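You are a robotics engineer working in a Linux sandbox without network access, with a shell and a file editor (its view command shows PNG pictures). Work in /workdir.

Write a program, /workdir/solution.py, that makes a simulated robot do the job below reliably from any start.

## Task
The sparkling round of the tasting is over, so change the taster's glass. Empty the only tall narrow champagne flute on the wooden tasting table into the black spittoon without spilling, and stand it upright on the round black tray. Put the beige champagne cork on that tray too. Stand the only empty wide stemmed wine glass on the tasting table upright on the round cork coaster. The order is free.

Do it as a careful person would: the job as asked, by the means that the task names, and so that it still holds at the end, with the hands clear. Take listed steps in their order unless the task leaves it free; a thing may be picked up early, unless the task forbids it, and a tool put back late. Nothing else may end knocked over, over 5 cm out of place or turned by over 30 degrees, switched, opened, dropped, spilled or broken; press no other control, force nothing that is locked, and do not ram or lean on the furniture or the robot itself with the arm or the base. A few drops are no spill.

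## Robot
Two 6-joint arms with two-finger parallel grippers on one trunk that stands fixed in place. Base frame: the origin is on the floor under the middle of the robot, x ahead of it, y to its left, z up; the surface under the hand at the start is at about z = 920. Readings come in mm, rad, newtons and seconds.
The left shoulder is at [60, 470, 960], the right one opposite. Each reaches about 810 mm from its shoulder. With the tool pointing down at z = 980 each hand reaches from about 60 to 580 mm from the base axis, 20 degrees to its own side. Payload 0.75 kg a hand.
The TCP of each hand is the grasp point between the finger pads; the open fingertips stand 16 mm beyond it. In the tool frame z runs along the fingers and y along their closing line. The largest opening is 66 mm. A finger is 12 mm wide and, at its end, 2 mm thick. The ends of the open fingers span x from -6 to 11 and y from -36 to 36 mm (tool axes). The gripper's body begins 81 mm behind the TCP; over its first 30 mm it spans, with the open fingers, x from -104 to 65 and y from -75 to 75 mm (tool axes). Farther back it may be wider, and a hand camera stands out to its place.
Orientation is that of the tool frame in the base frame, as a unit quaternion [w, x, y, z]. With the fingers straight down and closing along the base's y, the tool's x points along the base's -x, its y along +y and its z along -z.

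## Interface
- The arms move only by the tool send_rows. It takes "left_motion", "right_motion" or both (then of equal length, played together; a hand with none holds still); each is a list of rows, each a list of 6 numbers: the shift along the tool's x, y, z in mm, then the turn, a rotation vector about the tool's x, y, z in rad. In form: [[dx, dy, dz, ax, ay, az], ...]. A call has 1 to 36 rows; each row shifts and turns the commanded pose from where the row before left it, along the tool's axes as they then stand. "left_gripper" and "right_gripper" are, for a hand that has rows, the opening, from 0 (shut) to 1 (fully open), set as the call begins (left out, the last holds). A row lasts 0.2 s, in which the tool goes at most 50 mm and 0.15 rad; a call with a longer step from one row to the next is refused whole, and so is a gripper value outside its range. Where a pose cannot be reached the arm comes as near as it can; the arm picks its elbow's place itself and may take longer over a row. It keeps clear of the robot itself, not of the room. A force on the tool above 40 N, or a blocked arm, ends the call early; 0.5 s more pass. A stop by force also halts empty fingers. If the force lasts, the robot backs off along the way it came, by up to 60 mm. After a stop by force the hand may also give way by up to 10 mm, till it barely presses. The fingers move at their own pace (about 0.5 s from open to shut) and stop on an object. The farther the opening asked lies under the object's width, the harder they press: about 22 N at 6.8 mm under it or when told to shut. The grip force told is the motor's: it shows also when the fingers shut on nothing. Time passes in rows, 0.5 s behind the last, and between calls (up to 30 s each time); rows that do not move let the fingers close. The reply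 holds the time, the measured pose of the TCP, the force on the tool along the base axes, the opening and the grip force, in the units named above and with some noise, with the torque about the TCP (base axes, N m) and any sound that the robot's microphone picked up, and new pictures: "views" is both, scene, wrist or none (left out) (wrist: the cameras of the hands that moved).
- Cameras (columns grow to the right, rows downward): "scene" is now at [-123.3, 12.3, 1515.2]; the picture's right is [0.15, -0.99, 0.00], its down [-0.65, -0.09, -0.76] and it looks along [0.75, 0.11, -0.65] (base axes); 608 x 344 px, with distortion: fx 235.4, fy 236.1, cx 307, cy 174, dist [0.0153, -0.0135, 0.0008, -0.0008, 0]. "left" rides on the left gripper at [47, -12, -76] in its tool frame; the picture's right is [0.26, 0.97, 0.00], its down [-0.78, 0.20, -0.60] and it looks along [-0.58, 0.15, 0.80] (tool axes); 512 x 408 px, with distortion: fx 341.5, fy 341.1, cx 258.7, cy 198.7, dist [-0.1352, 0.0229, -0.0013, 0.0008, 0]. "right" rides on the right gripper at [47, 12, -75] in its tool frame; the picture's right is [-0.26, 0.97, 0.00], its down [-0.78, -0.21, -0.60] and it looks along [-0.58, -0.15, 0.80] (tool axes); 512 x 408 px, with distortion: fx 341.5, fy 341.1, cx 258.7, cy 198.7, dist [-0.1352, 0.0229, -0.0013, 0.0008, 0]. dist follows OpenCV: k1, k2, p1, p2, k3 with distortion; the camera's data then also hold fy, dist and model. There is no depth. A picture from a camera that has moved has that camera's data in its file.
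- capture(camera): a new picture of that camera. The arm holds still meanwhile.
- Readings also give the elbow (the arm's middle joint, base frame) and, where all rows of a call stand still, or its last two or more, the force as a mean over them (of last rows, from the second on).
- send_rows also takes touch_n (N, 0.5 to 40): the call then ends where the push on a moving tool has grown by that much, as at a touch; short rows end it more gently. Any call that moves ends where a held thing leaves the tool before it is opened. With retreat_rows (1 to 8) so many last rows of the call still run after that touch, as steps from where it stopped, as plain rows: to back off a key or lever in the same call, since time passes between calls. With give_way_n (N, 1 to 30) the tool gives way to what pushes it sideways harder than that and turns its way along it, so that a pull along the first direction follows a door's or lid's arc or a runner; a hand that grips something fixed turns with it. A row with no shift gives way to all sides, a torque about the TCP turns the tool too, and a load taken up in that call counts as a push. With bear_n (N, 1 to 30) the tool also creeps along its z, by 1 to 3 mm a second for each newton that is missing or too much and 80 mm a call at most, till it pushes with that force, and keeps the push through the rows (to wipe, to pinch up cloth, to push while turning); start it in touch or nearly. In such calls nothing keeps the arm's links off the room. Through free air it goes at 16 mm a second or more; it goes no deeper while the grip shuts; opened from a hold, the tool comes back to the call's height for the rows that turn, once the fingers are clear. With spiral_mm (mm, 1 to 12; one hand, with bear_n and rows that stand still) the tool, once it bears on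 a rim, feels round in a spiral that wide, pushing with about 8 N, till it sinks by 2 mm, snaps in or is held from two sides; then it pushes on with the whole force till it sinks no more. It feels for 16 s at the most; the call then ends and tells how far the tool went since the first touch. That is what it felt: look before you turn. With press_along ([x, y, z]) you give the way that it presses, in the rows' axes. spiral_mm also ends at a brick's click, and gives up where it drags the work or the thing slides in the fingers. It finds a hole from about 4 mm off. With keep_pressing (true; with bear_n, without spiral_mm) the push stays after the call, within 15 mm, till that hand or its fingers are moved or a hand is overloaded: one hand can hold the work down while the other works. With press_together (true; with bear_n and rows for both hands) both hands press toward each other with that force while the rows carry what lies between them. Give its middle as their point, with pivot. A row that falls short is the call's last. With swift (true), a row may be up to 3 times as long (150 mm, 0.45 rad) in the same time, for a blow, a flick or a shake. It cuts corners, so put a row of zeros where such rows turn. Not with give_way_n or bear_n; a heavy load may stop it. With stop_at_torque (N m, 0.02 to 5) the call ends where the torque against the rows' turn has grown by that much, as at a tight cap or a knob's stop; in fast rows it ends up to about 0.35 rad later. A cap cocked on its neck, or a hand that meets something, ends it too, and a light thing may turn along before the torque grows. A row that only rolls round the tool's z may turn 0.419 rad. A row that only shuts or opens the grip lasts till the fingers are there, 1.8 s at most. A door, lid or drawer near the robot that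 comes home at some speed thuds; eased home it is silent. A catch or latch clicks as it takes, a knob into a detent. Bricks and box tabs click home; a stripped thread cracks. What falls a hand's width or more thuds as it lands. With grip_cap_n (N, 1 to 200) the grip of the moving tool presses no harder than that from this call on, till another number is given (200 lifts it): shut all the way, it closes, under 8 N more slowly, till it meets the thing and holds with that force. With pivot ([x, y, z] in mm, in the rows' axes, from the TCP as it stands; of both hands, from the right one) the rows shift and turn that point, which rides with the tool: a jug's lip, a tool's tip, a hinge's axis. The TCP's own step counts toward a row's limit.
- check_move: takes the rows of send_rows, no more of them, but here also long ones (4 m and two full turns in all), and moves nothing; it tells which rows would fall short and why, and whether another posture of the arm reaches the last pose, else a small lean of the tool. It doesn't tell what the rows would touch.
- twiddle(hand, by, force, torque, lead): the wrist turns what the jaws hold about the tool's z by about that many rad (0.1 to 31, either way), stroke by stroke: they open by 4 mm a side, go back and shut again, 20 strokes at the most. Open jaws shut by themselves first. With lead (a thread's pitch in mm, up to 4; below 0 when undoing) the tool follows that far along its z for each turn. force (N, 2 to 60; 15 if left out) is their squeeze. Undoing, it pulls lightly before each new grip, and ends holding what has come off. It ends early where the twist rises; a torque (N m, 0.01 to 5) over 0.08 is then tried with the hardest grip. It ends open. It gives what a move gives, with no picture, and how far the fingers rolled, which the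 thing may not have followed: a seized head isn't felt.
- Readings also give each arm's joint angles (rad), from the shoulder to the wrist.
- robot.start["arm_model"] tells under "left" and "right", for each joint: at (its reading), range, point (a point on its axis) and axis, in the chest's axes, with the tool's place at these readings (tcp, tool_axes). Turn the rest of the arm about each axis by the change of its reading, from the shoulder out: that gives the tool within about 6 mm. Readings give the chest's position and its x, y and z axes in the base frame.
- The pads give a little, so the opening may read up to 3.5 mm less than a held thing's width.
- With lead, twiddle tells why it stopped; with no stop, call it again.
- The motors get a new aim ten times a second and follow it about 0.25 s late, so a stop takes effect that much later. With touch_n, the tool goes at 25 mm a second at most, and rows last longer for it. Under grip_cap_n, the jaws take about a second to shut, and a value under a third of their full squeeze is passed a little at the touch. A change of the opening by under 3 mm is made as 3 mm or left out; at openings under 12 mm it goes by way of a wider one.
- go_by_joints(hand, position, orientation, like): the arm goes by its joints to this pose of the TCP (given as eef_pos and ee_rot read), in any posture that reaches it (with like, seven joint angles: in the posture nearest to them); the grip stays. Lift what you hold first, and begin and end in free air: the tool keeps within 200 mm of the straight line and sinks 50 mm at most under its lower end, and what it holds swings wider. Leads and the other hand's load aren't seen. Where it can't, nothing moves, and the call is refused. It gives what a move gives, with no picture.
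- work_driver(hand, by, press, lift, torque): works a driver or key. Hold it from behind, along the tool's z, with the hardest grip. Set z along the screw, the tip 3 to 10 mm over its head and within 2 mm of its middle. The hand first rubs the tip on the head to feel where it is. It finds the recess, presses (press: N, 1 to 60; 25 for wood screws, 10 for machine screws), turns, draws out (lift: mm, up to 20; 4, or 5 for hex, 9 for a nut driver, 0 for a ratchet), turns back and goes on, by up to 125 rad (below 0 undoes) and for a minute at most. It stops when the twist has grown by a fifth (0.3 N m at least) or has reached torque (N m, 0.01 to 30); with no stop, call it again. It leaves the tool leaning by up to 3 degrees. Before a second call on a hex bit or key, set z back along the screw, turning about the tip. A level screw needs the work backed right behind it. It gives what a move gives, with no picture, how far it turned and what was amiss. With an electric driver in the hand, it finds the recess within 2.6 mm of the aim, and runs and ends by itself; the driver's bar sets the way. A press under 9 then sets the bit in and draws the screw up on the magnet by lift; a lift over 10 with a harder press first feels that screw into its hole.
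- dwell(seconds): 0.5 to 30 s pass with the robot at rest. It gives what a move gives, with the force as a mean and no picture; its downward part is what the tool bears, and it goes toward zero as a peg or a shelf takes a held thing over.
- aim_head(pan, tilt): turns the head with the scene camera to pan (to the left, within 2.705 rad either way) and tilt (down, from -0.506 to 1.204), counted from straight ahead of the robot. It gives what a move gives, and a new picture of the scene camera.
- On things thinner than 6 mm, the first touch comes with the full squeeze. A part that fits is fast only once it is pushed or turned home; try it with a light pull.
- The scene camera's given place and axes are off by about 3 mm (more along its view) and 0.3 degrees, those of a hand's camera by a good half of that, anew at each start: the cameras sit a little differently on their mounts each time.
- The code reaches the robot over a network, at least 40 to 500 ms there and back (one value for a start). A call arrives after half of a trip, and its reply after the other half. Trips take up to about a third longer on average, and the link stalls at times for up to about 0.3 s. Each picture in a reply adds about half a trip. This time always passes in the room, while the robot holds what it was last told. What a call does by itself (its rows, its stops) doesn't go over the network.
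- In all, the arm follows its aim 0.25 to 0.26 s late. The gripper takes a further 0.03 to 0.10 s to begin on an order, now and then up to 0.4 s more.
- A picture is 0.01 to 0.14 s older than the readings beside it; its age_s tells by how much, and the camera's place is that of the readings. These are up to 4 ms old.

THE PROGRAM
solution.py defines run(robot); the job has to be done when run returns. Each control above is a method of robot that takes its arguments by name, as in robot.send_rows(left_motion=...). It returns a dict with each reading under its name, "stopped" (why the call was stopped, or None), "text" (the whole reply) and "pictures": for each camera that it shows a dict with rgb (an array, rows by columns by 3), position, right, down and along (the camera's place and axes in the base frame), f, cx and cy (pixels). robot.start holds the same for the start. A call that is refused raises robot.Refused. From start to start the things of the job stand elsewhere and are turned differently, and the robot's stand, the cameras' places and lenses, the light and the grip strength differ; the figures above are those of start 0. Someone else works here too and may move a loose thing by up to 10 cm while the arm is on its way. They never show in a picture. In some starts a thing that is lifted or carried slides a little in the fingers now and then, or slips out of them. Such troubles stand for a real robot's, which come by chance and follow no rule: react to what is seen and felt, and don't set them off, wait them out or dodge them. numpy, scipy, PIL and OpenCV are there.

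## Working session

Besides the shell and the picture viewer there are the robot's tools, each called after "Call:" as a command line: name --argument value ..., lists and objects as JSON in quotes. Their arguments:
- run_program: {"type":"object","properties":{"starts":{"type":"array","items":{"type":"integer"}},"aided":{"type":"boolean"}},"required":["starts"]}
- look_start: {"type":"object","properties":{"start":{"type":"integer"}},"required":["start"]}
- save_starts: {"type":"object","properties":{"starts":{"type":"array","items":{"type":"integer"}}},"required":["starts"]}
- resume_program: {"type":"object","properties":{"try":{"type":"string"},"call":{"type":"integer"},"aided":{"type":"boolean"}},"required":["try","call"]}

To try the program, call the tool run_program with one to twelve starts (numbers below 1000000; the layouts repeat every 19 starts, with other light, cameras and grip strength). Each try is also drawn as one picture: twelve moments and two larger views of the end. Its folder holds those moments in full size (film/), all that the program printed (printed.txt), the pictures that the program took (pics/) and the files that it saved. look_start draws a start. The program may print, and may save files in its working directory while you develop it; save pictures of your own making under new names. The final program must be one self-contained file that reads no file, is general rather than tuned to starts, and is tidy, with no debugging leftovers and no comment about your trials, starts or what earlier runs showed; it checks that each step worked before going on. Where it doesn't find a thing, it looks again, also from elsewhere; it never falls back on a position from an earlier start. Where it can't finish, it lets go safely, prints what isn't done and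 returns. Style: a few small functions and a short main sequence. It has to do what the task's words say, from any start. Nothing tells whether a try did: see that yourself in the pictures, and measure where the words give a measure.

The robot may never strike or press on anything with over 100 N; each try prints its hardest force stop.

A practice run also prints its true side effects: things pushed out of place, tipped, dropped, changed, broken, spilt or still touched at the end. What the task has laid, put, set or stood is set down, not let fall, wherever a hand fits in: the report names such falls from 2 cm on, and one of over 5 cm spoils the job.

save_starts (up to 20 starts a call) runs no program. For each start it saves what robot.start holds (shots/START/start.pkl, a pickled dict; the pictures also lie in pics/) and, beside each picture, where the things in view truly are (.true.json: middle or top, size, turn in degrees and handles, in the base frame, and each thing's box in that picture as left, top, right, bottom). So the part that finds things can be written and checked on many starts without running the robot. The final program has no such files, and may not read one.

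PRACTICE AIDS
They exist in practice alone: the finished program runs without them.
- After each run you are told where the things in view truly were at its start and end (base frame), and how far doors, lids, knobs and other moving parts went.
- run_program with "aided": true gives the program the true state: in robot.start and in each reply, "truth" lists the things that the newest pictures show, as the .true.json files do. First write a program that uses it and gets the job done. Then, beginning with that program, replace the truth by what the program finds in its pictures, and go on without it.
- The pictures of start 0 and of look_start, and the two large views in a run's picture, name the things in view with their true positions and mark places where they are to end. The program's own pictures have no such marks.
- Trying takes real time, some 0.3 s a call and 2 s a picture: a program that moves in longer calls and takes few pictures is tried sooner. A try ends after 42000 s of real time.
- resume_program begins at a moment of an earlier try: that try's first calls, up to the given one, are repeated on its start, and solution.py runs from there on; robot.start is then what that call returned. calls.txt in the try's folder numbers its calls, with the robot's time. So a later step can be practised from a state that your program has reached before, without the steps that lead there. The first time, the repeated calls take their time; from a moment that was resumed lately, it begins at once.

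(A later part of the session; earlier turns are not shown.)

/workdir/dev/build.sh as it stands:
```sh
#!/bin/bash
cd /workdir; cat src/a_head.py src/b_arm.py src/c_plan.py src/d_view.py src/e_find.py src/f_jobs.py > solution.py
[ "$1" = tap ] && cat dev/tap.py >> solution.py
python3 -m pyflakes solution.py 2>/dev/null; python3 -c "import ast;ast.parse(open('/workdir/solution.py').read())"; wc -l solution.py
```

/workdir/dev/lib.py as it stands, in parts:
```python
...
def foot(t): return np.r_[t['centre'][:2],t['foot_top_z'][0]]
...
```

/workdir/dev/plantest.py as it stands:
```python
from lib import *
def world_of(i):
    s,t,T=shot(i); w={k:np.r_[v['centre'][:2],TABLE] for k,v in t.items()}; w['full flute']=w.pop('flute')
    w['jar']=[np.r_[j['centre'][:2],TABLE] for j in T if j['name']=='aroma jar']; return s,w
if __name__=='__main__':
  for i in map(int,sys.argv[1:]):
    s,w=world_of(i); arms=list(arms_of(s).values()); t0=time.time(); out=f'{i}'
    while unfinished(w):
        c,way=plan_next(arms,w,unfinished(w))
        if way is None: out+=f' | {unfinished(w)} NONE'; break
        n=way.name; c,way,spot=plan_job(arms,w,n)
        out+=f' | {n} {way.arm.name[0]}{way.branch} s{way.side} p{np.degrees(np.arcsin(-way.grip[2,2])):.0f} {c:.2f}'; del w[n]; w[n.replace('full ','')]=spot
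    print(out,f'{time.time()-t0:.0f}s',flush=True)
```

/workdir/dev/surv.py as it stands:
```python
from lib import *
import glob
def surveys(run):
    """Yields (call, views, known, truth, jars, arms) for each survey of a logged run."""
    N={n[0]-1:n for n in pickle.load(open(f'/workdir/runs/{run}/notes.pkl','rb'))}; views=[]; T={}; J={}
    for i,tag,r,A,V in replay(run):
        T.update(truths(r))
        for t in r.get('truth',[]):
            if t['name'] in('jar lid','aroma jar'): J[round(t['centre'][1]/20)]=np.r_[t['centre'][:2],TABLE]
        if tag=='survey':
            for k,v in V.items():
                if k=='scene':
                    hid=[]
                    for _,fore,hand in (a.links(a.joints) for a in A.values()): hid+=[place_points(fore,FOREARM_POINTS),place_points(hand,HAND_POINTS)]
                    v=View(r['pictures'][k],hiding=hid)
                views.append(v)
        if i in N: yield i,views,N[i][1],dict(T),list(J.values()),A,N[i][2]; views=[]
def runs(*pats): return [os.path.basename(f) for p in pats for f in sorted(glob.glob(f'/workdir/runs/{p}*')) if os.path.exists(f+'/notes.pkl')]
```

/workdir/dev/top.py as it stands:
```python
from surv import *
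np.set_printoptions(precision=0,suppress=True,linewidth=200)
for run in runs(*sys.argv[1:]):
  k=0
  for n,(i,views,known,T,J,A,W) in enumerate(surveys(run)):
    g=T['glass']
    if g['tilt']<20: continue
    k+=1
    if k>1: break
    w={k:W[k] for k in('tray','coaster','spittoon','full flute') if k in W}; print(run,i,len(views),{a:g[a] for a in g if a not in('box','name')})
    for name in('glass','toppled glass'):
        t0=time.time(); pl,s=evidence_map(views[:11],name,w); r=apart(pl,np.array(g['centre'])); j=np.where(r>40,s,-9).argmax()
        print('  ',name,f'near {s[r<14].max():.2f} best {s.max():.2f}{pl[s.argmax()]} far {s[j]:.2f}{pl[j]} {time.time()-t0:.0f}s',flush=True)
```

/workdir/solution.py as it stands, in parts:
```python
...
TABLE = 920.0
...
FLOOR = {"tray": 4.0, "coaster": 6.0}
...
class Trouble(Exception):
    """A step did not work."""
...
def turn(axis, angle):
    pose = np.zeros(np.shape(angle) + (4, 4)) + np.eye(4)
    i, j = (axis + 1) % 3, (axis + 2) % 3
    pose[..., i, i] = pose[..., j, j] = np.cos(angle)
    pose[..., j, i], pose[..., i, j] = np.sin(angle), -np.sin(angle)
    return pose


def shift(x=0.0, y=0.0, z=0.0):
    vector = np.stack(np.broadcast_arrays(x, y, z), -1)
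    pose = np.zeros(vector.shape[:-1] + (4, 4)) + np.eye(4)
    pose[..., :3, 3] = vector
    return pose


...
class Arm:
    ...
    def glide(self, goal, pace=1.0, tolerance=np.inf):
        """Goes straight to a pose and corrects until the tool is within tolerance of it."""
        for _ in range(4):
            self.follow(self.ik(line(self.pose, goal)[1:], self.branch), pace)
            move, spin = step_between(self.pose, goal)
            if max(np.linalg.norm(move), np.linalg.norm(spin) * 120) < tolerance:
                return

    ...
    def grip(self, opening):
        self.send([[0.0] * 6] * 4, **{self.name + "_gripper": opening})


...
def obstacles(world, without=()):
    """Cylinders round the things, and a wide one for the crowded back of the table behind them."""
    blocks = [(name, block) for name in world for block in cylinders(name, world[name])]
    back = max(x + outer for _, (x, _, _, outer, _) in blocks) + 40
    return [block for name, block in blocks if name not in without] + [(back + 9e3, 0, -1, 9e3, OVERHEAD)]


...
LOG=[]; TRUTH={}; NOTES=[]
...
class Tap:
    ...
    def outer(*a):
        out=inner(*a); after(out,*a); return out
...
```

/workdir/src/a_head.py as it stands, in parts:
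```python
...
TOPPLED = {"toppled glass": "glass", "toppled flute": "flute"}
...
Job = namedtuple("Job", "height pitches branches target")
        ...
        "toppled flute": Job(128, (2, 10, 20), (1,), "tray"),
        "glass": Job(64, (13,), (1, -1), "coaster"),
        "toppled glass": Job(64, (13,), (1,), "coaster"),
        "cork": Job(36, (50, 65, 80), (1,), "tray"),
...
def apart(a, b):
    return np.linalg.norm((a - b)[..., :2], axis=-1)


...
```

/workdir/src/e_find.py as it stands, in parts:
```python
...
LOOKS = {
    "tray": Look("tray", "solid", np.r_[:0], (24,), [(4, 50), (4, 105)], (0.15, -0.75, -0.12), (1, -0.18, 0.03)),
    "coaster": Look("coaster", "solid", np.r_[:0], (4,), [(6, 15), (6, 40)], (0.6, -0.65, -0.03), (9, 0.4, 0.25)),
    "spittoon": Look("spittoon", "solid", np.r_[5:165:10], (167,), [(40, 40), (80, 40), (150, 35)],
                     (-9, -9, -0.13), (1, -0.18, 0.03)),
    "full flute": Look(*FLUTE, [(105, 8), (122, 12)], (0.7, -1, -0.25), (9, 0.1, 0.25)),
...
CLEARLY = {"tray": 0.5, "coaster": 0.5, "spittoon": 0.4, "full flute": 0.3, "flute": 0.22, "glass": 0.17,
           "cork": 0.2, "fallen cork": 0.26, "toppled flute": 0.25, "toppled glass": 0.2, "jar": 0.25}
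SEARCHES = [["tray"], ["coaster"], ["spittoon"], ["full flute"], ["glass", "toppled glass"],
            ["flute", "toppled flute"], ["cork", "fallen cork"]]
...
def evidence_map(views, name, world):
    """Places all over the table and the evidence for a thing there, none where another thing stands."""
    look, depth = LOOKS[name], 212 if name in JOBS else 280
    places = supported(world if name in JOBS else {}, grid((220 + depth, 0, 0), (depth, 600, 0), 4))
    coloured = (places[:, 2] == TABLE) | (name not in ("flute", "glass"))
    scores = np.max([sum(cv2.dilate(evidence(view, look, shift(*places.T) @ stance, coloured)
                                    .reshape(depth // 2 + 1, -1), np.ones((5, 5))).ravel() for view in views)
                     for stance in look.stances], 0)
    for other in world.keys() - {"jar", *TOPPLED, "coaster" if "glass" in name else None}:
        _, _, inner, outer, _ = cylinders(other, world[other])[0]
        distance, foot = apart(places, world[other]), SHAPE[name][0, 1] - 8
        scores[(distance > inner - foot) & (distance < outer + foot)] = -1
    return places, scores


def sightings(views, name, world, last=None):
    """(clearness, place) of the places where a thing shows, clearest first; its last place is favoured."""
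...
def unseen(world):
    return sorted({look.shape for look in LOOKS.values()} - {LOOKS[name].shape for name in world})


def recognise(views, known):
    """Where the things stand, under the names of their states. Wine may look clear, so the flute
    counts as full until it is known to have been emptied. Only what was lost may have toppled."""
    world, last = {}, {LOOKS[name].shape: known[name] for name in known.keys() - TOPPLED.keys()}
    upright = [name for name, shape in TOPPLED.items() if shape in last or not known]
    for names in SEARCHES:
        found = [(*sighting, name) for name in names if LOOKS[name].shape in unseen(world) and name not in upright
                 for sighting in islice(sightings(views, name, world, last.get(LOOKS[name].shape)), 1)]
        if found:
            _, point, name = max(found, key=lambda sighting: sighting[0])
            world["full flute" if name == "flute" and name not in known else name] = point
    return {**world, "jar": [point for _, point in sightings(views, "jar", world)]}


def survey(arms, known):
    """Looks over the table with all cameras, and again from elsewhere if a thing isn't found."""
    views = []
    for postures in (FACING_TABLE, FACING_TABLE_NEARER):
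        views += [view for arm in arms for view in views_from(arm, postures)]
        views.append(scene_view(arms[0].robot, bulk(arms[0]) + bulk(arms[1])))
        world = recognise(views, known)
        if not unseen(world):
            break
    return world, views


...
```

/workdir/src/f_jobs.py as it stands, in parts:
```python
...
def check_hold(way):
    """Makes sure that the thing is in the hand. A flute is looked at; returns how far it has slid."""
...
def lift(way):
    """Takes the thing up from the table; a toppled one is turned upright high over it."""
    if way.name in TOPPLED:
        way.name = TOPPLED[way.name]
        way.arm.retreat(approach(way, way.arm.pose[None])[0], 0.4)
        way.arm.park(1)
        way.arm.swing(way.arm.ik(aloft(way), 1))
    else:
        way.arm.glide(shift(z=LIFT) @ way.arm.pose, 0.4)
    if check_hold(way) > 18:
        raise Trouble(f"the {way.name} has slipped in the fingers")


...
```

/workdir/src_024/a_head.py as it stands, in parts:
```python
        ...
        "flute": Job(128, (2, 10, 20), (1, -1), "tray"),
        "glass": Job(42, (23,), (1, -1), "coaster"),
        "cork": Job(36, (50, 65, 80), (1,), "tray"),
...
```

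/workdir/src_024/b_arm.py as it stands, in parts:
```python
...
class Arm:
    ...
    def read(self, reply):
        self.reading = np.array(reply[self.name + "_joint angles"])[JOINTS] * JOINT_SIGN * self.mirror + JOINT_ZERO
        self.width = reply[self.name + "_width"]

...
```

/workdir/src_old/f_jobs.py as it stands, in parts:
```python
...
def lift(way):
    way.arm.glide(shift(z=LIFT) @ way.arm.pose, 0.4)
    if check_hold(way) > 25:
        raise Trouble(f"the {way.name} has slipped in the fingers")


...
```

```bash
cd /workdir; pkill -f top.py; python3 - <<'E'
def sub(f,a,b):
    s=open(f).read(); assert s.count(a)==1,(f,a); open(f,'w').write(s.replace(a,b))
E_='src/e_find.py'
s=open(E_).read(); a=s.index('def recognise'); b=s.index('def survey')
open(E_,'w').write(s[:a]+'''def recognise(views, known):
    """Where the things are, under the names of their states. Wine may look clear, so the flute counts
    as full until it is known to have been emptied. What plainly stands isn't sought lying down."""
    world, last = {}, {LOOKS[name].shape: known[name] for name in known.keys() - TOPPLED.keys()}
    for names in SEARCHES:
        found, shape = [(0, None, None)], LOOKS[names[0]].shape
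        for name in names:
            if shape in unseen(world) and not (name in TOPPLED and found[-1][0] > 2):
                found += [(*sighting, name) for sighting in islice(sightings(views, name, world, last.get(shape)), 1)]
        _, place, name = max(found, key=lambda sighting: sighting[0])
        if name:
            world["full flute" if name == "flute" and name not in known else name] = place
    return {**world, "jar": [point for _, point in sightings(views, "jar", world)]}


'''+s[b:])
sub(E_,'"toppled flute": 0.25, "toppled glass": 0.2,','"toppled flute": 0.7, "toppled glass": 0.7,')
E
dev/build.sh tap; sed -n '203,209p' runs/024_start207/calls.txt; cat dev/inject.py
```

```text
1079 solution.py
203 568.8 s send_rows
204 571.5 s send_rows
205 573.3 s send_rows
206 577.0 s send_rows
207 581.6 s send_rows
208 588.8 s send_rows
209 589.6 s send_rows

_lift=lift; DONE=set()
def lift(way):
    a=way.arm
    if way.name=='cork' and way.name not in DONE:
        DONE.add(way.name)
        p=a.pose; C=p@way.grip; best=None
        for ang in range(0,360,15):
            k=Rotation.from_rotvec(rad(62)*np.array([np.cos(rad(ang)),np.sin(rad(ang)),0])).as_matrix(); q=shift(z=25)@p; q[:3,:3]=k@q[:3,:3]
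            path=a.ik(line(shift(z=25)@p,q),a.branch); c=joint_cost(a,path)+crowding(a,path,obstacles(WORLD,['cork','coaster']))+risk(place_points(q,HAND_POINTS)[:,2].min()-TABLE)
            if best is None or c<best[0]: best=(c,q)
        c,q=best
        if c<5:
            a.glide(shift(z=25)@p,0.4); a.glide(q,0.5); a.grip(1); a.glide(shift(z=50)@q,0.5); a.glide(shift(z=70)@p,0.5); a.grip(0)
        t=TRUTH[way.name]; print('INJECT',len(LOG),c,way.name,t['centre'],t['tilt'],a.width)
    _lift(way)
_do=do_job
def do_job(arms,way,world):
    global WORLD; WORLD=world
    name={'full flute':'spittoon','glass':'coaster'}.get(way.name)
    if name and name not in DONE:
        DONE.add(name); rng=np.random.default_rng(len(LOG)+int(world[name][0]))
        for _ in range(50):
            an=rng.uniform(0,6.28); p=world[name]+rng.uniform(40,100)*np.array([np.cos(an),np.sin(an),0])
            if p[0]>280 and all(apart(p,q)>cylinder(k,q)[3]+cylinder(name,p)[3]+5 for k in world if k!=name for q in np.reshape(world[k],(-1,3))):
                print('SHIFT',name,(p-world[name])[:2]); world[name]=p; break
    _do(arms,way,world)
```

Call:
resume_program --try "024_start207" --call 207 --aided true

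```text
start 207: the program ran to its end; ended at 1140 s after 202 calls; force stops 0; side effects: none; picture: runs/025_start207/film.png
truly, at the start (base frame, mm): champagne flute middle [389.0, 155.0, 1028.0], turned -158.0 degrees; spittoon middle [584.0, 261.0, 1003.0], turned 4.0 degrees; round tray middle [469.0, -65.0, 932.0], turned -95.0 degrees; champagne cork middle [282.0, 150.0, 944.0], turned -52.0 degrees; white wine glass middle [419.0, 312.0, 1026.0], turned 161.0 degrees; coaster middle [285.0, 290.0, 923.0], turned -162.0 degrees; jar lid middle [519.0, 461.0, 981.0], turned -87.0 degrees; jar lid middle [523.0, 539.0, 981.0], turned -94.0 degrees; jar lid middle [521.0, 383.0, 981.0], turned -96.0 degrees; aroma jar middle [519.0, 461.0, 952.0], turned -87.0 degrees; aroma jar middle [523.0, 539.0, 952.0], turned -94.0 degrees; aroma jar middle [521.0, 383.0, 952.0], turned -96.0 degrees; jar lid middle [525.0, 617.0, 981.0], turned -92.0 degrees; aroma jar middle [525.0, 617.0, 952.0], turned -92.0 degrees; dark chocolate middle [518.0, -329.0, 933.0], turned -157.0 degrees; dark chocolate middle [548.0, -341.0, 933.0], turned -66.0 degrees
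truly, at the end (base frame, mm): champagne flute middle [536.0, -28.0, 1033.0], turned 178.0 degrees; spittoon middle [585.0, 260.0, 1003.0], turned 4.0 degrees; round tray middle [469.0, -65.0, 932.0], turned -95.0 degrees; champagne cork middle [456.0, -71.0, 948.0], turned -52.0 degrees; white wine glass middle [281.0, 286.0, 1032.0], turned -120.0 degrees; coaster middle [287.0, 289.0, 923.0], turned -162.0 degrees; jar lid middle [519.0, 461.0, 981.0], turned -87.0 degrees; jar lid middle [523.0, 539.0, 981.0], turned -94.0 degrees; jar lid middle [524.0, 386.0, 981.0], turned -97.0 degrees; aroma jar middle [519.0, 461.0, 952.0], turned -87.0 degrees; jar lid middle [525.0, 617.0, 981.0], turned -92.0 degrees; aroma jar middle [523.0, 539.0, 952.0], turned -94.0 degrees; aroma jar middle [524.0, 386.0, 952.0], turned -97.0 degrees; aroma jar middle [525.0, 617.0, 952.0], turned -92.0 degrees; dark chocolate middle [518.0, -329.0, 933.0], turned -157.0 degrees; jar lid middle [523.0, 695.0, 981.0], turned -101.0 degrees
truly, parts that move: right table drawer slides from 0 (shut) to 340 (open) mm: 0 at the start, 0 to 0 on the way, 0 at the end; left table drawer slides from 0 (shut) to 340 (open) mm: 0 at the start, 0 to 0 on the way, 0 at the end
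S48 j3 tray[-8. -2.] coaster[-7. -3.] spittoon[-7.  1.] toppled glass[426. 287. 962.] h32 true [427.0, 289.0, 962.0] full flute[-8.  0.] cork[-9. -3.] todo full flute toppled glass
  H 64 full flute l [-12.   1.   4.] t 1 w 52.9 d 15
  H 68 full flute l [-15.  -2.   5.] t 4 w 52.9 d 10
  H 86 flute l [-6. -1.  2.] t 8 w 51.5 d 23
  H 88 flute l [-7. -0.  1.] t 2 w 51.5 d 10
S137 j3 tray[-9. -2.] coaster[-7. -2.] spittoon[-8.  1.] toppled glass[426. 288. 962.] h32 true [427.0, 289.0, 962.0] cork[-8. -2.] todo toppled glass
S203 j3 tray[-9. -2.] coaster[-6. -2.] spittoon[-8.  0.] glass[-7. -0.] cork[-8. -2.] todo
Not done: nothing - not found: nothing
calls 203 cpu 289
```

```bash
cd /workdir; grep -h "  H " runs/019*/printed.txt runs/02[1-3]*/printed.txt | grep "flute" | awk '{print $NF}' | sort -n | tr '\n' ' '; cat > dev/inject2.py <<'E'

DONE=set(); _set_down=set_down; _do=do_job; _carry=carry
def topple(way,world):
    a=way.arm; p=a.pose; foot=(p@way.grip)[:3,3]; best=None
    for sign in (1,-1):
        d=(p@turn(Z,sign*0.6)@way.grip)[:2,2]; d=d/np.linalg.norm(d)
        pts=foot[:2]+np.outer([60,120,180,240],d)
        room=min(min(np.hypot(*(pts-[x,y]).T))-o for x,y,_,o,_ in obstacles(world,[way.name,'coaster']))
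        room=min(room,pts[-1,0]-290)
        if best is None or room>best[0]: best=(room,sign)
    q=shift(z=TABLE+32-foot[2])@p; a.glide(q,0.4); a.glide(q@turn(Z,best[1]*0.6),0.5); a.grip(1)
    a.glide(q@turn(Z,best[1]*0.6)@shift(z=-85),0.4); a.glide(q@shift(z=-85),0.5); a.grip(0)
    print('INJECT',len(LOG),way.name,best)
    raise Trouble('injected')
def carry(arms,way,world,stage,target=None):
    if stage is plan_place and way.name==VICTIM and not DONE:
        DONE.add(1)
        if way.name=='flute': _carry(arms,way,world,plan_return)
        topple(way,world)
    return _carry(arms,way,world,stage,target)
_pn=plan_next
def plan_next(arms,world,names):
    if DONE and sys._getframe(1).f_code.co_name=='run': names=[n for n in names if VICTIM in n]
    return _pn(arms,world,names)
_run2=run
def run(robot):
    global VICTIM
    t={x['name']:x for x in robot.start['truth']}; VICTIM='glass' if t['white wine glass']['centre'][1]-t['champagne flute']['centre'][1]>200 else 'flute'
    _run2(robot)
E
dev/build.sh tap; cat dev/inject2.py >> solution.py; cd dev; python3 - <<'E'
from plantest import *
for i in range(19):
    s,w=world_of(i); print(i,w['glass'][:2],w['full flute'][:2],w['coaster'][:2],w['cork'][:2])
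E
```

```text
1 1 1 1 2 2 3 3 3 4 4 4 5 5 6 6 7 7 7 8 8 9 9 9 10 10 11 11 11 11 12 12 12 12 13 14 15 17 23 33 1079 solution.py
0 [487. 303.] [394. 142.] [348. 303.] [303.  19.]
1 [459. 271.] [395. 118.] [349. 230.] [305.  75.]
2 [424. 407.] [433. 197.] [287. 273.] [306. 169.]
3 [425. 258.] [337.  57.] [290. 190.] [361. -44.]
4 [495. 214.] [368. 220.] [292. 384.] [296.  41.]
5 [430. 283.] [418.  26.] [358. 146.] [292.  34.]
6 [373. 140.] [420. -55.] [ 297. -116.] [ 260. -244.]
7 [431. 289.] [432. 103.] [305. 226.] [307.  26.]
8 [408. 395.] [286.  46.] [397. 162.] [ 260. -105.]
9 [448.  68.] [ 412. -190.] [ 300. -123.] [ 255. -464.]
10 [363. 390.] [336. 131.] [408. 262.] [418.  94.]
11 [384. 343.] [283.  82.] [281. 206.] [282. -11.]
12 [412. 386.] [430. 105.] [309. 214.] [282.  56.]
13 [382. 249.] [321. -26.] [320.  97.] [ 288. -176.]
14 [452. 413.] [445. 149.] [314. 300.] [320.  94.]
15 [519. 325.] [352. 185.] [370. 317.] [317.  -7.]
16 [450. 346.] [471. 221.] [312. 363.] [266. 131.]
17 [419. 312.] [389. 155.] [285. 290.] [282. 150.]
18 [429. 106.] [ 440. -124.] [289.  21.] [ 270. -129.]
```

Call:
run_program --starts '[3,11,13,6,1,7]' --aided true

```text
start 3: the program ran to its end; ended at 879 s after 253 calls; force stops 0; side effects: white glass tipped; picture: runs/026_start3/film.png
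truly, at the start (base frame, mm): champagne flute middle [337.0, 57.0, 1028.0], turned -59.0 degrees; spittoon middle [505.0, 25.0, 1003.0], turned 87.0 degrees; round tray middle [496.0, -255.0, 932.0], turned 91.0 degrees; champagne cork middle [361.0, -44.0, 944.0], turned -69.0 degrees; white wine glass middle [425.0, 258.0, 1026.0], turned -173.0 degrees; coaster middle [290.0, 190.0, 923.0], turned 61.0 degrees; jar lid middle [564.0, 498.0, 981.0], turned -101.0 degrees; jar lid middle [566.0, 420.0, 981.0], turned -92.0 degrees; aroma jar middle [564.0, 498.0, 952.0], turned -101.0 degrees; jar lid middle [564.0, 342.0, 981.0], turned -94.0 degrees; aroma jar middle [566.0, 420.0, 952.0], turned -92.0 degrees; dark chocolate middle [559.0, -526.0, 933.0], turned -157.0 degrees; dark chocolate middle [571.0, -496.0, 933.0], turned 109.0 degrees; aroma jar middle [564.0, 342.0, 952.0], turned -94.0 degrees; small dish middle [580.0, -517.0, 930.0], turned -90.0 degrees; dark chocolate middle [589.0, -538.0, 933.0], turned -66.0 degrees
truly, at the end (base frame, mm): champagne flute middle [337.0, 57.0, 1028.0], turned -59.0 degrees; spittoon middle [505.0, 25.0, 1003.0], turned 87.0 degrees; round tray middle [496.0, -255.0, 932.0], turned 91.0 degrees; champagne cork middle [361.0, -44.0, 944.0], turned -69.0 degrees; white wine glass middle [460.0, 279.0, 990.0], turned 143.0 degrees; coaster middle [290.0, 190.0, 923.0], turned 61.0 degrees; jar lid middle [564.0, 498.0, 981.0], turned -101.0 degrees; jar lid middle [566.0, 420.0, 981.0], turned -92.0 degrees; jar lid middle [564.0, 342.0, 981.0], turned -94.0 degrees; aroma jar middle [564.0, 498.0, 952.0], turned -101.0 degrees; aroma jar middle [566.0, 420.0, 952.0], turned -92.0 degrees; dark chocolate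 middle [559.0, -526.0, 933.0], turned -157.0 degrees; dark chocolate middle [571.0, -496.0, 933.0], turned 109.0 degrees; aroma jar middle [564.0, 342.0, 952.0], turned -94.0 degrees; jar lid middle [560.0, 264.0, 981.0], turned -87.0 degrees; small dish middle [580.0, -517.0, 930.0], turned -90.0 degrees
truly, parts that move: right table drawer slides from 0 (shut) to 340 (open) mm: 0 at the start, 0 to 0 on the way, 0 at the end; left table drawer slides from 0 (shut) to 340 (open) mm: 0 at the start, 0 to 0 on the way, 0 at the end
S48 j5 todo full flute glass cork
INJECT 66 glass (np.float64(5.428399527693379), -1)
Trouble: injected
S115 j5 glass[-165. -102.]t72 todo full flute glass cork
Trouble: the glass is not where it was seen
S169 j5 glass[-168. -102.]t72 todo full flute glass cork
Trouble: the glass is not where it was seen
S200 j4 glass[-162. -102.]t72 todo full flute glass cork
Trouble: the glass is not where it was seen
S254 j5 glass[-165. -101.]t72 todo full flute glass cork
Not done: ['full flute', 'glass', 'cork'] - not found: nothing
calls 254 cpu 916

start 11: the program ran to its end; ended at 557 s after 182 calls; force stops 0; side effects: none; picture: runs/026_start11/film.png
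truly, at the start (base frame, mm): champagne flute middle [283.0, 82.0, 1028.0], turned -75.0 degrees; spittoon middle [458.0, 73.0, 1003.0], turned 12.0 degrees; round tray middle [506.0, -173.0, 932.0], turned 92.0 degrees; champagne cork middle [282.0, -11.0, 944.0], turned -53.0 degrees; white wine glass middle [384.0, 343.0, 1026.0], turned -150.0 degrees; coaster middle [281.0, 206.0, 923.0], turned 98.0 degrees; jar lid middle [566.0, 484.0, 981.0], turned -92.0 degrees; jar lid middle [564.0, 406.0, 981.0], turned -94.0 degrees; jar lid middle [564.0, 562.0, 981.0], turned -101.0 degrees; aroma jar middle [566.0, 484.0, 952.0], turned -92.0 degrees; jar lid middle [560.0, 328.0, 981.0], turned -87.0 degrees; dark chocolate middle [559.0, -462.0, 933.0], turned -157.0 degrees; aroma jar middle [564.0, 406.0, 952.0], turned -94.0 degrees; aroma jar middle [564.0, 562.0, 952.0], turned -101.0 degrees; dark chocolate middle [571.0, -432.0, 933.0], turned 109.0 degrees; aroma jar middle [560.0, 328.0, 952.0], turned -87.0 degrees
truly, at the end (base frame, mm): champagne flute middle [283.0, 82.0, 1028.0], turned -75.0 degrees; spittoon middle [458.0, 73.0, 1003.0], turned 12.0 degrees; round tray middle [506.0, -173.0, 932.0], turned 92.0 degrees; champagne cork middle [282.0, -11.0, 944.0], turned -53.0 degrees; white wine glass middle [282.0, 210.0, 1032.0], turned -123.0 degrees; coaster middle [282.0, 205.0, 923.0], turned 98.0 degrees; jar lid middle [566.0, 484.0, 981.0], turned -92.0 degrees; jar lid middle [564.0, 406.0, 981.0], turned -94.0 degrees; jar lid middle [564.0, 562.0, 981.0], turned -101.0 degrees; jar lid middle [564.0, 327.0, 981.0], turned -87.0 degrees; aroma jar middle [566.0, 484.0, 952.0], turned -92.0 degrees; dark chocolate middle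 [559.0, -462.0, 933.0], turned -157.0 degrees; aroma jar middle [564.0, 406.0, 952.0], turned -94.0 degrees; aroma jar middle [564.0, 562.0, 952.0], turned -101.0 degrees; dark chocolate middle [571.0, -432.0, 933.0], turned 109.0 degrees; dark chocolate middle [589.0, -474.0, 933.0], turned -66.0 degrees
truly, parts that move: right table drawer slides from 0 (shut) to 340 (open) mm: 0 at the start, 0 to 0 on the way, 0 at the end; left table drawer slides from 0 (shut) to 340 (open) mm: 0 at the start, 0 to 0 on the way, 0 at the end
S48 j5 todo full flute glass cork
INJECT 66 glass (np.float64(-8.584399961606458), -1)
Trouble: injected
S115 j5 toppled glass[424. 344. 962.] h8 true [425.0, 337.0, 962.0] todo full flute toppled glass cork
  H 131 glass l [ 5. -2. 11.] t 1 w 4.4 d 0
  H 133 glass l [ 3. -3. 10.] t 1 w 4.4 d 0
S183 j5 todo full flute cork
Not done: ['full flute', 'cork'] - not found: nothing
calls 183 cpu 342

start 13: the program ran to its end; ended at 1310 s after 422 calls; force stops 0; side effects: none; picture: runs/026_start13/film.png
truly, at the start (base frame, mm): champagne flute middle [321.0, -26.0, 1028.0], turned 11.0 degrees; spittoon middle [534.0, 53.0, 1003.0], turned 139.0 degrees; round tray middle [473.0, -241.0, 932.0], turned -90.0 degrees; champagne cork middle [288.0, -176.0, 944.0], turned 151.0 degrees; white wine glass middle [382.0, 249.0, 1026.0], turned 145.0 degrees; coaster middle [320.0, 97.0, 923.0], turned -162.0 degrees; jar lid middle [564.0, 514.0, 981.0], turned -101.0 degrees; jar lid middle [566.0, 436.0, 981.0], turned -92.0 degrees; jar lid middle [564.0, 358.0, 981.0], turned -94.0 degrees; aroma jar middle [564.0, 514.0, 952.0], turned -101.0 degrees; aroma jar middle [566.0, 436.0, 952.0], turned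 -92.0 degrees; dark chocolate middle [559.0, -510.0, 933.0], turned -157.0 degrees; dark chocolate middle [571.0, -480.0, 933.0], turned 109.0 degrees; aroma jar middle [564.0, 358.0, 952.0], turned -94.0 degrees; small dish middle [580.0, -501.0, 930.0], turned -90.0 degrees; jar lid middle [560.0, 280.0, 981.0], turned -87.0 degrees
truly, at the end (base frame, mm): champagne flute middle [408.0, -259.0, 1033.0], turned -180.0 degrees; spittoon middle [550.0, 46.0, 1003.0], turned 131.0 degrees; round tray middle [473.0, -241.0, 932.0], turned -90.0 degrees; champagne cork middle [513.0, -238.0, 948.0], turned 152.0 degrees; white wine glass middle [315.0, 95.0, 1032.0], turned 107.0 degrees; coaster middle [321.0, 96.0, 923.0], turned -161.0 degrees; jar lid middle [566.0, 436.0, 981.0], turned -92.0 degrees; jar lid middle [564.0, 514.0, 981.0], turned -101.0 degrees; jar lid middle [564.0, 358.0, 981.0], turned -94.0 degrees; aroma jar middle [566.0, 436.0, 952.0], turned -92.0 degrees; aroma jar middle [564.0, 514.0, 952.0], turned -101.0 degrees; jar lid middle [560.0, 280.0, 981.0], turned -87.0 degrees; aroma jar middle [564.0, 358.0, 952.0], turned -94.0 degrees; dark chocolate middle [559.0, -510.0, 933.0], turned -157.0 degrees; dark chocolate middle [571.0, -480.0, 933.0], turned 109.0 degrees; small dish middle [580.0, -501.0, 930.0], turned -90.0 degrees
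truly, parts that move: right table drawer slides from 0 (shut) to 340 (open) mm: 0 at the start, 0 to 0 on the way, 0 at the end; left table drawer slides from 0 (shut) to 340 (open) mm: 0 at the start, 0 to 0 on the way, 0 at the end
S48 j5 tray[ 7. -3.] spittoon[ 6. -5.] cork[ 7. -4.] todo full flute glass cork
  H 59 cork r [12. -6. -4.] t 1 w 26.1 d 0
  H 63 cork r [11. -6. -4.] t 1 w 26.1 d 0
S113 j5 tray[ 7. -4.] spittoon[ 7. -6.] cork[ 7. -4.] todo full flute glass
  H 126 full flute r [ 7. -9.  2.] t 16 w 54.1 d 28
  H 129 full flute r [  7. -11.   3.] t 4 w 54.1 d 4
Trouble: the full flute has slipped in the fingers
S170 j5 tray[ 7. -3.] spittoon[ 5. -4.] full flute[ 9. -0.] cork[ 6. -4.] todo full flute glass
  H 184 full flute r [  8. -11.   2.] t 1 w 49.2 d 13
  H 186 full flute r [  8. -11.   3.] t 4 w 49.2 d 3
  H 203 flute r [  7. -12.   3.] t 4 w 48.8 d 1
S249 j5 tray[ 7. -3.] spittoon[ 5. -5.] flute[10. -4.] cork[ 7. -4.] todo glass
  H 260 glass l [-18.  -5.  23.] t 14 w 7.3 d 0
INJECT 266 glass (np.float64(51.289158409431664), 1)
Trouble: injected
S292 j5 tray[ 8. -3.] spittoon[ 5. -6.] toppled glass[435. 197. 962.] h-56 true [426.0, 199.0, 962.0] flute[10. -3.] cork[ 7. -5.] todo toppled glass
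EVENT 306 glass lift spittoon [538.0, 47.0, 1003.0] [550.0, 46.0, 1003.0] 0
  H 310 glass l [-25. -25.  13.] t 52 w 5.6 d 0
  H 312 glass l [-36.   4.  12.] t 51 w 5.6 d 0
S359 j5 tray[ 8. -4.] spittoon[ 6. -5.] toppled glass[344. 156. 962.] h16 true [345.0, 154.0, 961.0] flute[ 9. -4.] cork[ 6. -4.] todo toppled glass
S423 j5 tray[ 7. -4.] spittoon[ 5. -5.] glass[ 1. -6.] flute[10. -4.] cork[ 7. -4.] todo
Not done: nothing - not found: nothing
calls 423 cpu 387

start 6: the program ran to its end; ended at 578 s after 186 calls; force stops 0; side effects: none; picture: runs/026_start6/film.png
truly, at the start (base frame, mm): champagne flute middle [420.0, -55.0, 1028.0], turned -1.0 degrees; spittoon middle [565.0, -109.0, 1003.0], turned -96.0 degrees; round tray middle [439.0, -360.0, 932.0], turned -90.0 degrees; champagne cork middle [260.0, -244.0, 944.0], turned -96.0 degrees; white wine glass middle [373.0, 140.0, 1026.0], turned -77.0 degrees; coaster middle [297.0, -116.0, 923.0], turned 174.0 degrees; jar lid middle [531.0, 395.0, 981.0], turned -101.0 degrees; aroma jar middle [531.0, 395.0, 952.0], turned -101.0 degrees; jar lid middle [533.0, 317.0, 981.0], turned -92.0 degrees; aroma jar middle [533.0, 317.0, 952.0], turned -92.0 degrees; dark chocolate middle [538.0, -599.0, 933.0], turned 109.0 degrees; dark chocolate middle [526.0, -629.0, 933.0], turned -157.0 degrees; small dish middle [547.0, -620.0, 930.0], turned -90.0 degrees; jar lid middle [531.0, 239.0, 981.0], turned -94.0 degrees; dark chocolate middle [568.0, -611.0, 933.0], turned 23.0 degrees; dark chocolate middle [556.0, -641.0, 933.0], turned -66.0 degrees
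truly, at the end (base frame, mm): champagne flute middle [462.0, -313.0, 1033.0], turned -8.0 degrees; spittoon middle [565.0, -109.0, 1003.0], turned -96.0 degrees; round tray middle [439.0, -360.0, 932.0], turned -90.0 degrees; champagne cork middle [260.0, -244.0, 944.0], turned -96.0 degrees; white wine glass middle [373.0, 140.0, 1026.0], turned -77.0 degrees; coaster middle [297.0, -116.0, 923.0], turned 174.0 degrees; jar lid middle [531.0, 395.0, 981.0], turned -101.0 degrees; jar lid middle [533.0, 317.0, 981.0], turned -92.0 degrees; aroma jar middle [531.0, 395.0, 952.0], turned -101.0 degrees; aroma jar middle [533.0, 317.0, 952.0], turned -92.0 degrees; dark chocolate middle [538.0, -599.0, 933.0], turned 109.0 degrees; jar lid middle [531.0, 239.0, 981.0], turned -94.0 degrees; dark chocolate middle [526.0, -629.0, 933.0], turned -157.0 degrees; small dish middle [547.0, -620.0, 930.0], turned -90.0 degrees; dark chocolate middle [568.0, -611.0, 933.0], turned 23.0 degrees; dark chocolate middle [556.0, -641.0, 933.0], turned -66.0 degrees
truly, parts that move: right table drawer slides from 0 (shut) to 340 (open) mm: 0 at the start, 0 to 0 on the way, 0 at the end; left table drawer slides from 0 (shut) to 340 (open) mm: 0 at the start, 0 to 0 on the way, 0 at the end
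S48 j5 full flute[-3. -5.] glass[-5. -2.] todo full flute glass cork
  H 59 full flute r [  3. -10.  -2.] t 1 w 51.0 d 9
  H 62 full flute r [  6. -11.   0.] t 2 w 51.0 d 5
  H 76 flute r [  3. -10.   1.] t 2 w 50.4 d 3
INJECT 82 flute (np.float64(-37.71166189978836), 1)
Trouble: injected
S108 j5 todo full flute glass cork
  H 122 full flute r [  4. -10.   1.] t 0 w 52.4 d 12
  H 124 full flute r [  6. -10.  -1.] t 3 w 52.4 d 1
  H 140 flute r [ 2. -9. -2.] t 4 w 49.9 d 5
S187 j5 todo glass cork
Not done: ['glass', 'cork'] - not found: nothing
calls 187 cpu 112

start 1: the program ran to its end; ended at 510 s after 147 calls; force stops 0; side effects: flute broken; picture: runs/026_start1/film.png
truly, at the start (base frame, mm): champagne flute middle [395.0, 118.0, 1028.0], turned -114.0 degrees; spittoon middle [612.0, 205.0, 1003.0], turned 174.0 degrees; round tray middle [560.0, -107.0, 932.0], turned -9.0 degrees; champagne cork middle [305.0, 75.0, 944.0], turned -68.0 degrees; white wine glass middle [459.0, 271.0, 1026.0], turned -1.0 degrees; coaster middle [349.0, 230.0, 923.0], turned -90.0 degrees; jar lid middle [582.0, 489.0, 981.0], turned -94.0 degrees; jar lid middle [579.0, 411.0, 981.0], turned -87.0 degrees; jar lid middle [585.0, 567.0, 981.0], turned -92.0 degrees; aroma jar middle [582.0, 489.0, 952.0], turned -94.0 degrees; aroma jar middle [579.0, 411.0, 952.0], turned -87.0 degrees; jar lid middle [581.0, 333.0, 981.0], turned -96.0 degrees; aroma jar middle [585.0, 567.0, 952.0], turned -92.0 degrees; dark chocolate middle [578.0, -379.0, 933.0], turned -157.0 degrees; jar lid middle [583.0, 645.0, 981.0], turned -101.0 degrees; aroma jar middle [581.0, 333.0, 952.0], turned -96.0 degrees
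truly, at the end (base frame, mm): spittoon middle [612.0, 205.0, 1003.0], turned 174.0 degrees; round tray middle [560.0, -107.0, 932.0], turned -9.0 degrees; champagne cork middle [305.0, 75.0, 944.0], turned -68.0 degrees; white wine glass middle [459.0, 271.0, 1026.0], turned -1.0 degrees; coaster middle [344.0, 236.0, 923.0], turned -91.0 degrees; jar lid middle [582.0, 489.0, 981.0], turned -94.0 degrees; jar lid middle [579.0, 411.0, 981.0], turned -87.0 degrees; jar lid middle [585.0, 567.0, 981.0], turned -92.0 degrees; jar lid middle [581.0, 333.0, 981.0], turned -96.0 degrees; aroma jar middle [582.0, 489.0, 952.0], turned -94.0 degrees; aroma jar middle [579.0, 411.0, 952.0], turned -87.0 degrees; jar lid middle [583.0, 645.0, 981.0], turned -101.0 degrees; aroma jar middle [585.0, 567.0, 952.0], turned -92.0 degrees; dark chocolate middle [578.0, -379.0, 933.0], turned -157.0 degrees; aroma jar middle [581.0, 333.0, 952.0], turned -96.0 degrees; dark chocolate middle [608.0, -391.0, 933.0], turned -66.0 degrees
truly, parts that move: right table drawer slides from 0 (shut) to 340 (open) mm: 0 at the start, 0 to 0 on the way, 0 at the end; left table drawer slides from 0 (shut) to 340 (open) mm: 0 at the start, 0 to 0 on the way, 0 at the end
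S48 j4 coaster[4. 4.] spittoon[3. 5.] full flute[7. 4.] glass[8. 3.] cork[4. 5.] todo full flute glass cork
  H 62 full flute l [-2.  3.  3.] t 2 w 53.0 d 8
INJECT 83 flute (np.float64(-16.190091208109436), 1)
Trouble: injected
S148 j3 coaster[5. 4.] spittoon[4. 6.] glass[5. 4.] cork[5. 5.] flute todo glass cork
Not done: ['glass', 'cork'] - not found: ['flute']
calls 148 cpu 365

start 7: the program ran to its end; ended at 791 s after 261 calls; force stops 0; side effects: none; picture: runs/026_start7/film.png
truly, at the start (base frame, mm): champagne flute middle [432.0, 103.0, 1028.0], turned 37.0 degrees; spittoon middle [598.0, 128.0, 1003.0], turned 89.0 degrees; round tray middle [527.0, -141.0, 932.0], turned 171.0 degrees; champagne cork middle [307.0, 26.0, 944.0], turned 118.0 degrees; white wine glass middle [431.0, 289.0, 1026.0], turned 82.0 degrees; coaster middle [305.0, 226.0, 923.0], turned -4.0 degrees; jar lid middle [564.0, 441.0, 981.0], turned -94.0 degrees; jar lid middle [566.0, 519.0, 981.0], turned -92.0 degrees; jar lid middle [560.0, 363.0, 981.0], turned -87.0 degrees; aroma jar middle [564.0, 441.0, 952.0], turned -94.0 degrees; jar lid middle [564.0, 597.0, 981.0], turned -101.0 degrees; aroma jar middle [566.0, 519.0, 952.0], turned -92.0 degrees; dark chocolate middle [559.0, -427.0, 933.0], turned -157.0 degrees; aroma jar middle [560.0, 363.0, 952.0], turned -87.0 degrees; dark chocolate middle [571.0, -397.0, 933.0], turned 109.0 degrees; aroma jar middle [564.0, 597.0, 952.0], turned -101.0 degrees
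truly, at the end (base frame, mm): champagne flute middle [557.0, -79.0, 1033.0], turned -26.0 degrees; spittoon middle [598.0, 128.0, 1003.0], turned 89.0 degrees; round tray middle [527.0, -141.0, 932.0], turned 171.0 degrees; champagne cork middle [307.0, 26.0, 944.0], turned 118.0 degrees; white wine glass middle [431.0, 289.0, 1026.0], turned 82.0 degrees; coaster middle [305.0, 226.0, 923.0], turned -4.0 degrees; jar lid middle [564.0, 441.0, 981.0], turned -94.0 degrees; jar lid middle [566.0, 519.0, 981.0], turned -92.0 degrees; jar lid middle [560.0, 363.0, 981.0], turned -87.0 degrees; jar lid middle [564.0, 597.0, 981.0], turned -101.0 degrees; aroma jar middle [564.0, 441.0, 952.0], turned -94.0 degrees; aroma jar middle [566.0, 519.0, 952.0], turned -92.0 degrees; dark chocolate middle [559.0, -427.0, 933.0], turned -157.0 degrees; aroma jar middle [560.0, 363.0, 952.0], turned -87.0 degrees; jar lid middle [562.0, 285.0, 981.0], turned -96.0 degrees; aroma jar middle [564.0, 597.0, 952.0], turned -101.0 degrees
truly, parts that move: right table drawer slides from 0 (shut) to 340 (open) mm: 0 at the start, 0 to 0 on the way, 0 at the end; left table drawer slides from 0 (shut) to 340 (open) mm: 0 at the start, 0 to 0 on the way, 0 at the end
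S48 j4 tray[ 4. -3.] coaster[ 6. -5.] spittoon[ 5. -4.] full flute[ 5. -5.] glass[ 8. -5.] cork[ 4. -4.] todo full flute glass cork
  H 76 flute l [-1.  2.  3.] t 3 w 49.0 d 11
INJECT 82 flute (np.float64(29.348466022915034), 1)
  H 85 flute l [ 1. -2. 32.] t 37 w 48.6 d 0
Trouble: injected
S129 j4 tray[ 4. -4.] coaster[ 6. -4.] spittoon[ 5. -4.] glass[ 7. -4.] toppled flute[400. 109. 950.] h168 true [392.0, 113.0, 950.0] cork[ 5. -4.] todo toppled flute glass cork
  H 147 flute r [-0. -6.  4.] t 1 w 50.4 d 18
  H 151 flute r [ 8. -9.  2.] t 4 w 50.4 d 0
Trouble: the flute has slipped in the fingers
S192 j4 tray[ 5. -4.] coaster[ 6. -4.] spittoon[ 5. -4.] glass[ 7. -5.] flute[ 5. -2.] cork[ 4. -4.] todo flute glass cork
  H 213 flute r [  4. -10.   7.] t 2 w 54.1 d 19
  H 215 flute r [ 7. -1. 20.] t 6 w 54.1 d 14
S262 j4 tray[ 5. -4.] coaster[ 6. -4.] spittoon[ 4. -4.] glass[ 7. -4.] flute[ 4. -5.] cork[ 4. -4.] todo glass cork
Not done: ['glass', 'cork'] - not found: nothing
calls 262 cpu 227
```

```bash
cd /workdir; python3 - <<'E'
def sub(f,a,b):
    s=open(f).read(); assert s.count(a)==1,(f,a); open(f,'w').write(s.replace(a,b))
sub('src/a_head.py','''"glass": Job(64, (13,), (1, -1)''','''"glass": Job(42, (23,), (1, -1)''')
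sub('src/a_head.py','''"toppled glass": Job(64, (13,)''','''"toppled glass": Job(67, (12,)''')
sub('src/f_jobs.py','check_hold(way) > 18','check_hold(way) > 25')
E
cd dev; cat > onc.py <<'E'
from surv import *
for run in runs(*sys.argv[1:]):
  out=run[:3]+run[9:]
  for n,(i,views,known,T,J,A,W) in enumerate(surveys(run)):
    if n>3: break
    w={k:W[k] for k in('tray','coaster','spittoon') if k in W}; out+=' |'
    for name,tg,R in(('glass','coaster',45),('flute','tray',135)):
        if T[name]['tilt']>5 and name=='flute': continue
        pl,s=evidence_map(views[:11],name,w); on=apart(pl,w[tg])<R; t=foot(T[name]); near=apart(pl,t)<14
        if apart(t,w[tg])<R: out+=f' {name[0].upper()}{s[near].max()*100:.0f}'
        else: out+=f' {name[0]}{s[on].max()*100:.0f}'
  print(out,flush=True)
E
(timeout 560 python3 onc.py 021 023 > /tmp/t1.txt 2>&1 &); timeout 560 python3 onc.py 022 026 019_start6 019_start9; cat /tmp/t1.txt
```

```text
02212 | g3 f-27 | g3 f-28 | g6 F41 | g7 F41
02213 | g3 f-26 | g2 f-27 | g3 f-22 | g-0 F73
02214 | g1 f-18 | g2 F32 | g2 F28 | g4 F32
02216 | g7 f-22 | g8 F33 | G47 F29 | G45 F33
0261 | g4 f-25 | g5
02611 | g12 f-24 | g11 f-25 | G52 f-23
02613 | g4 f-25 | g3 f-21 | g-1 f-21 | g-2 F66
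0263 | g16 f-22 | g16 f-23 | g15 f-20 | g18 f-19
0266 | g7 f-13 | g9 f-9 | g9 F24
0267 | g7 f-19 | g6 | g10 f-19 | g7 F43
0196 | g8 f-12 | g9 F66 | g9 F57 | G62 F57
0199 | g15 f-16 | g18 F56 | G41 F56 | G42 F45
02110 | g-1 f-15 | g-4 F53 | g-5 F49 | G60 F46
02111 | g12 f-22 | G49 f-23 | G46 f-18 | G56 F56
0212 | g7 f-24 | g8 f-25 | g8 F41 | G40 F43
0215 | g-2 f-23 | g-7 f-24 | g-4 F36 | G56 F40
0217 | g6 f-20 | g7 F31 | G56 F28 | G54 F29
0218 | g3 f-24 | g2 F61 | G66 F61 | G68 F55
0231 | g5 f-23 | g4 F49 | G83 F51 | G83 F50
02318 | g14 f-15 | g17 F64 | g8 F60 | g8 F61
0233 | g18 f-21 | G53 f-22 | G49 f-21 | G53 f-20
0234 | g7 f-22 | g9 f-21 | g8 F31 | G28 F31
```

```bash
cd /workdir; python3 - <<'E'
def sub(f,a,b):
    s=open(f).read(); assert s.count(a)==1,(f,a); open(f,'w').write(s.replace(a,b))
sub('src/e_find.py','''    for other in world.keys() - {"jar", *TOPPLED,''','''    scores[places[:, 2] == TABLE + FLOOR["coaster"]] -= 0.1  # the bare coaster's edge resembles a foot
    for other in world.keys() - {"jar", *TOPPLED,''')
E
dev/build.sh; cp solution.py dev/solution_027.py; awk 'length>120' solution.py | wc -l
```

```text
1027 solution.py
1
```

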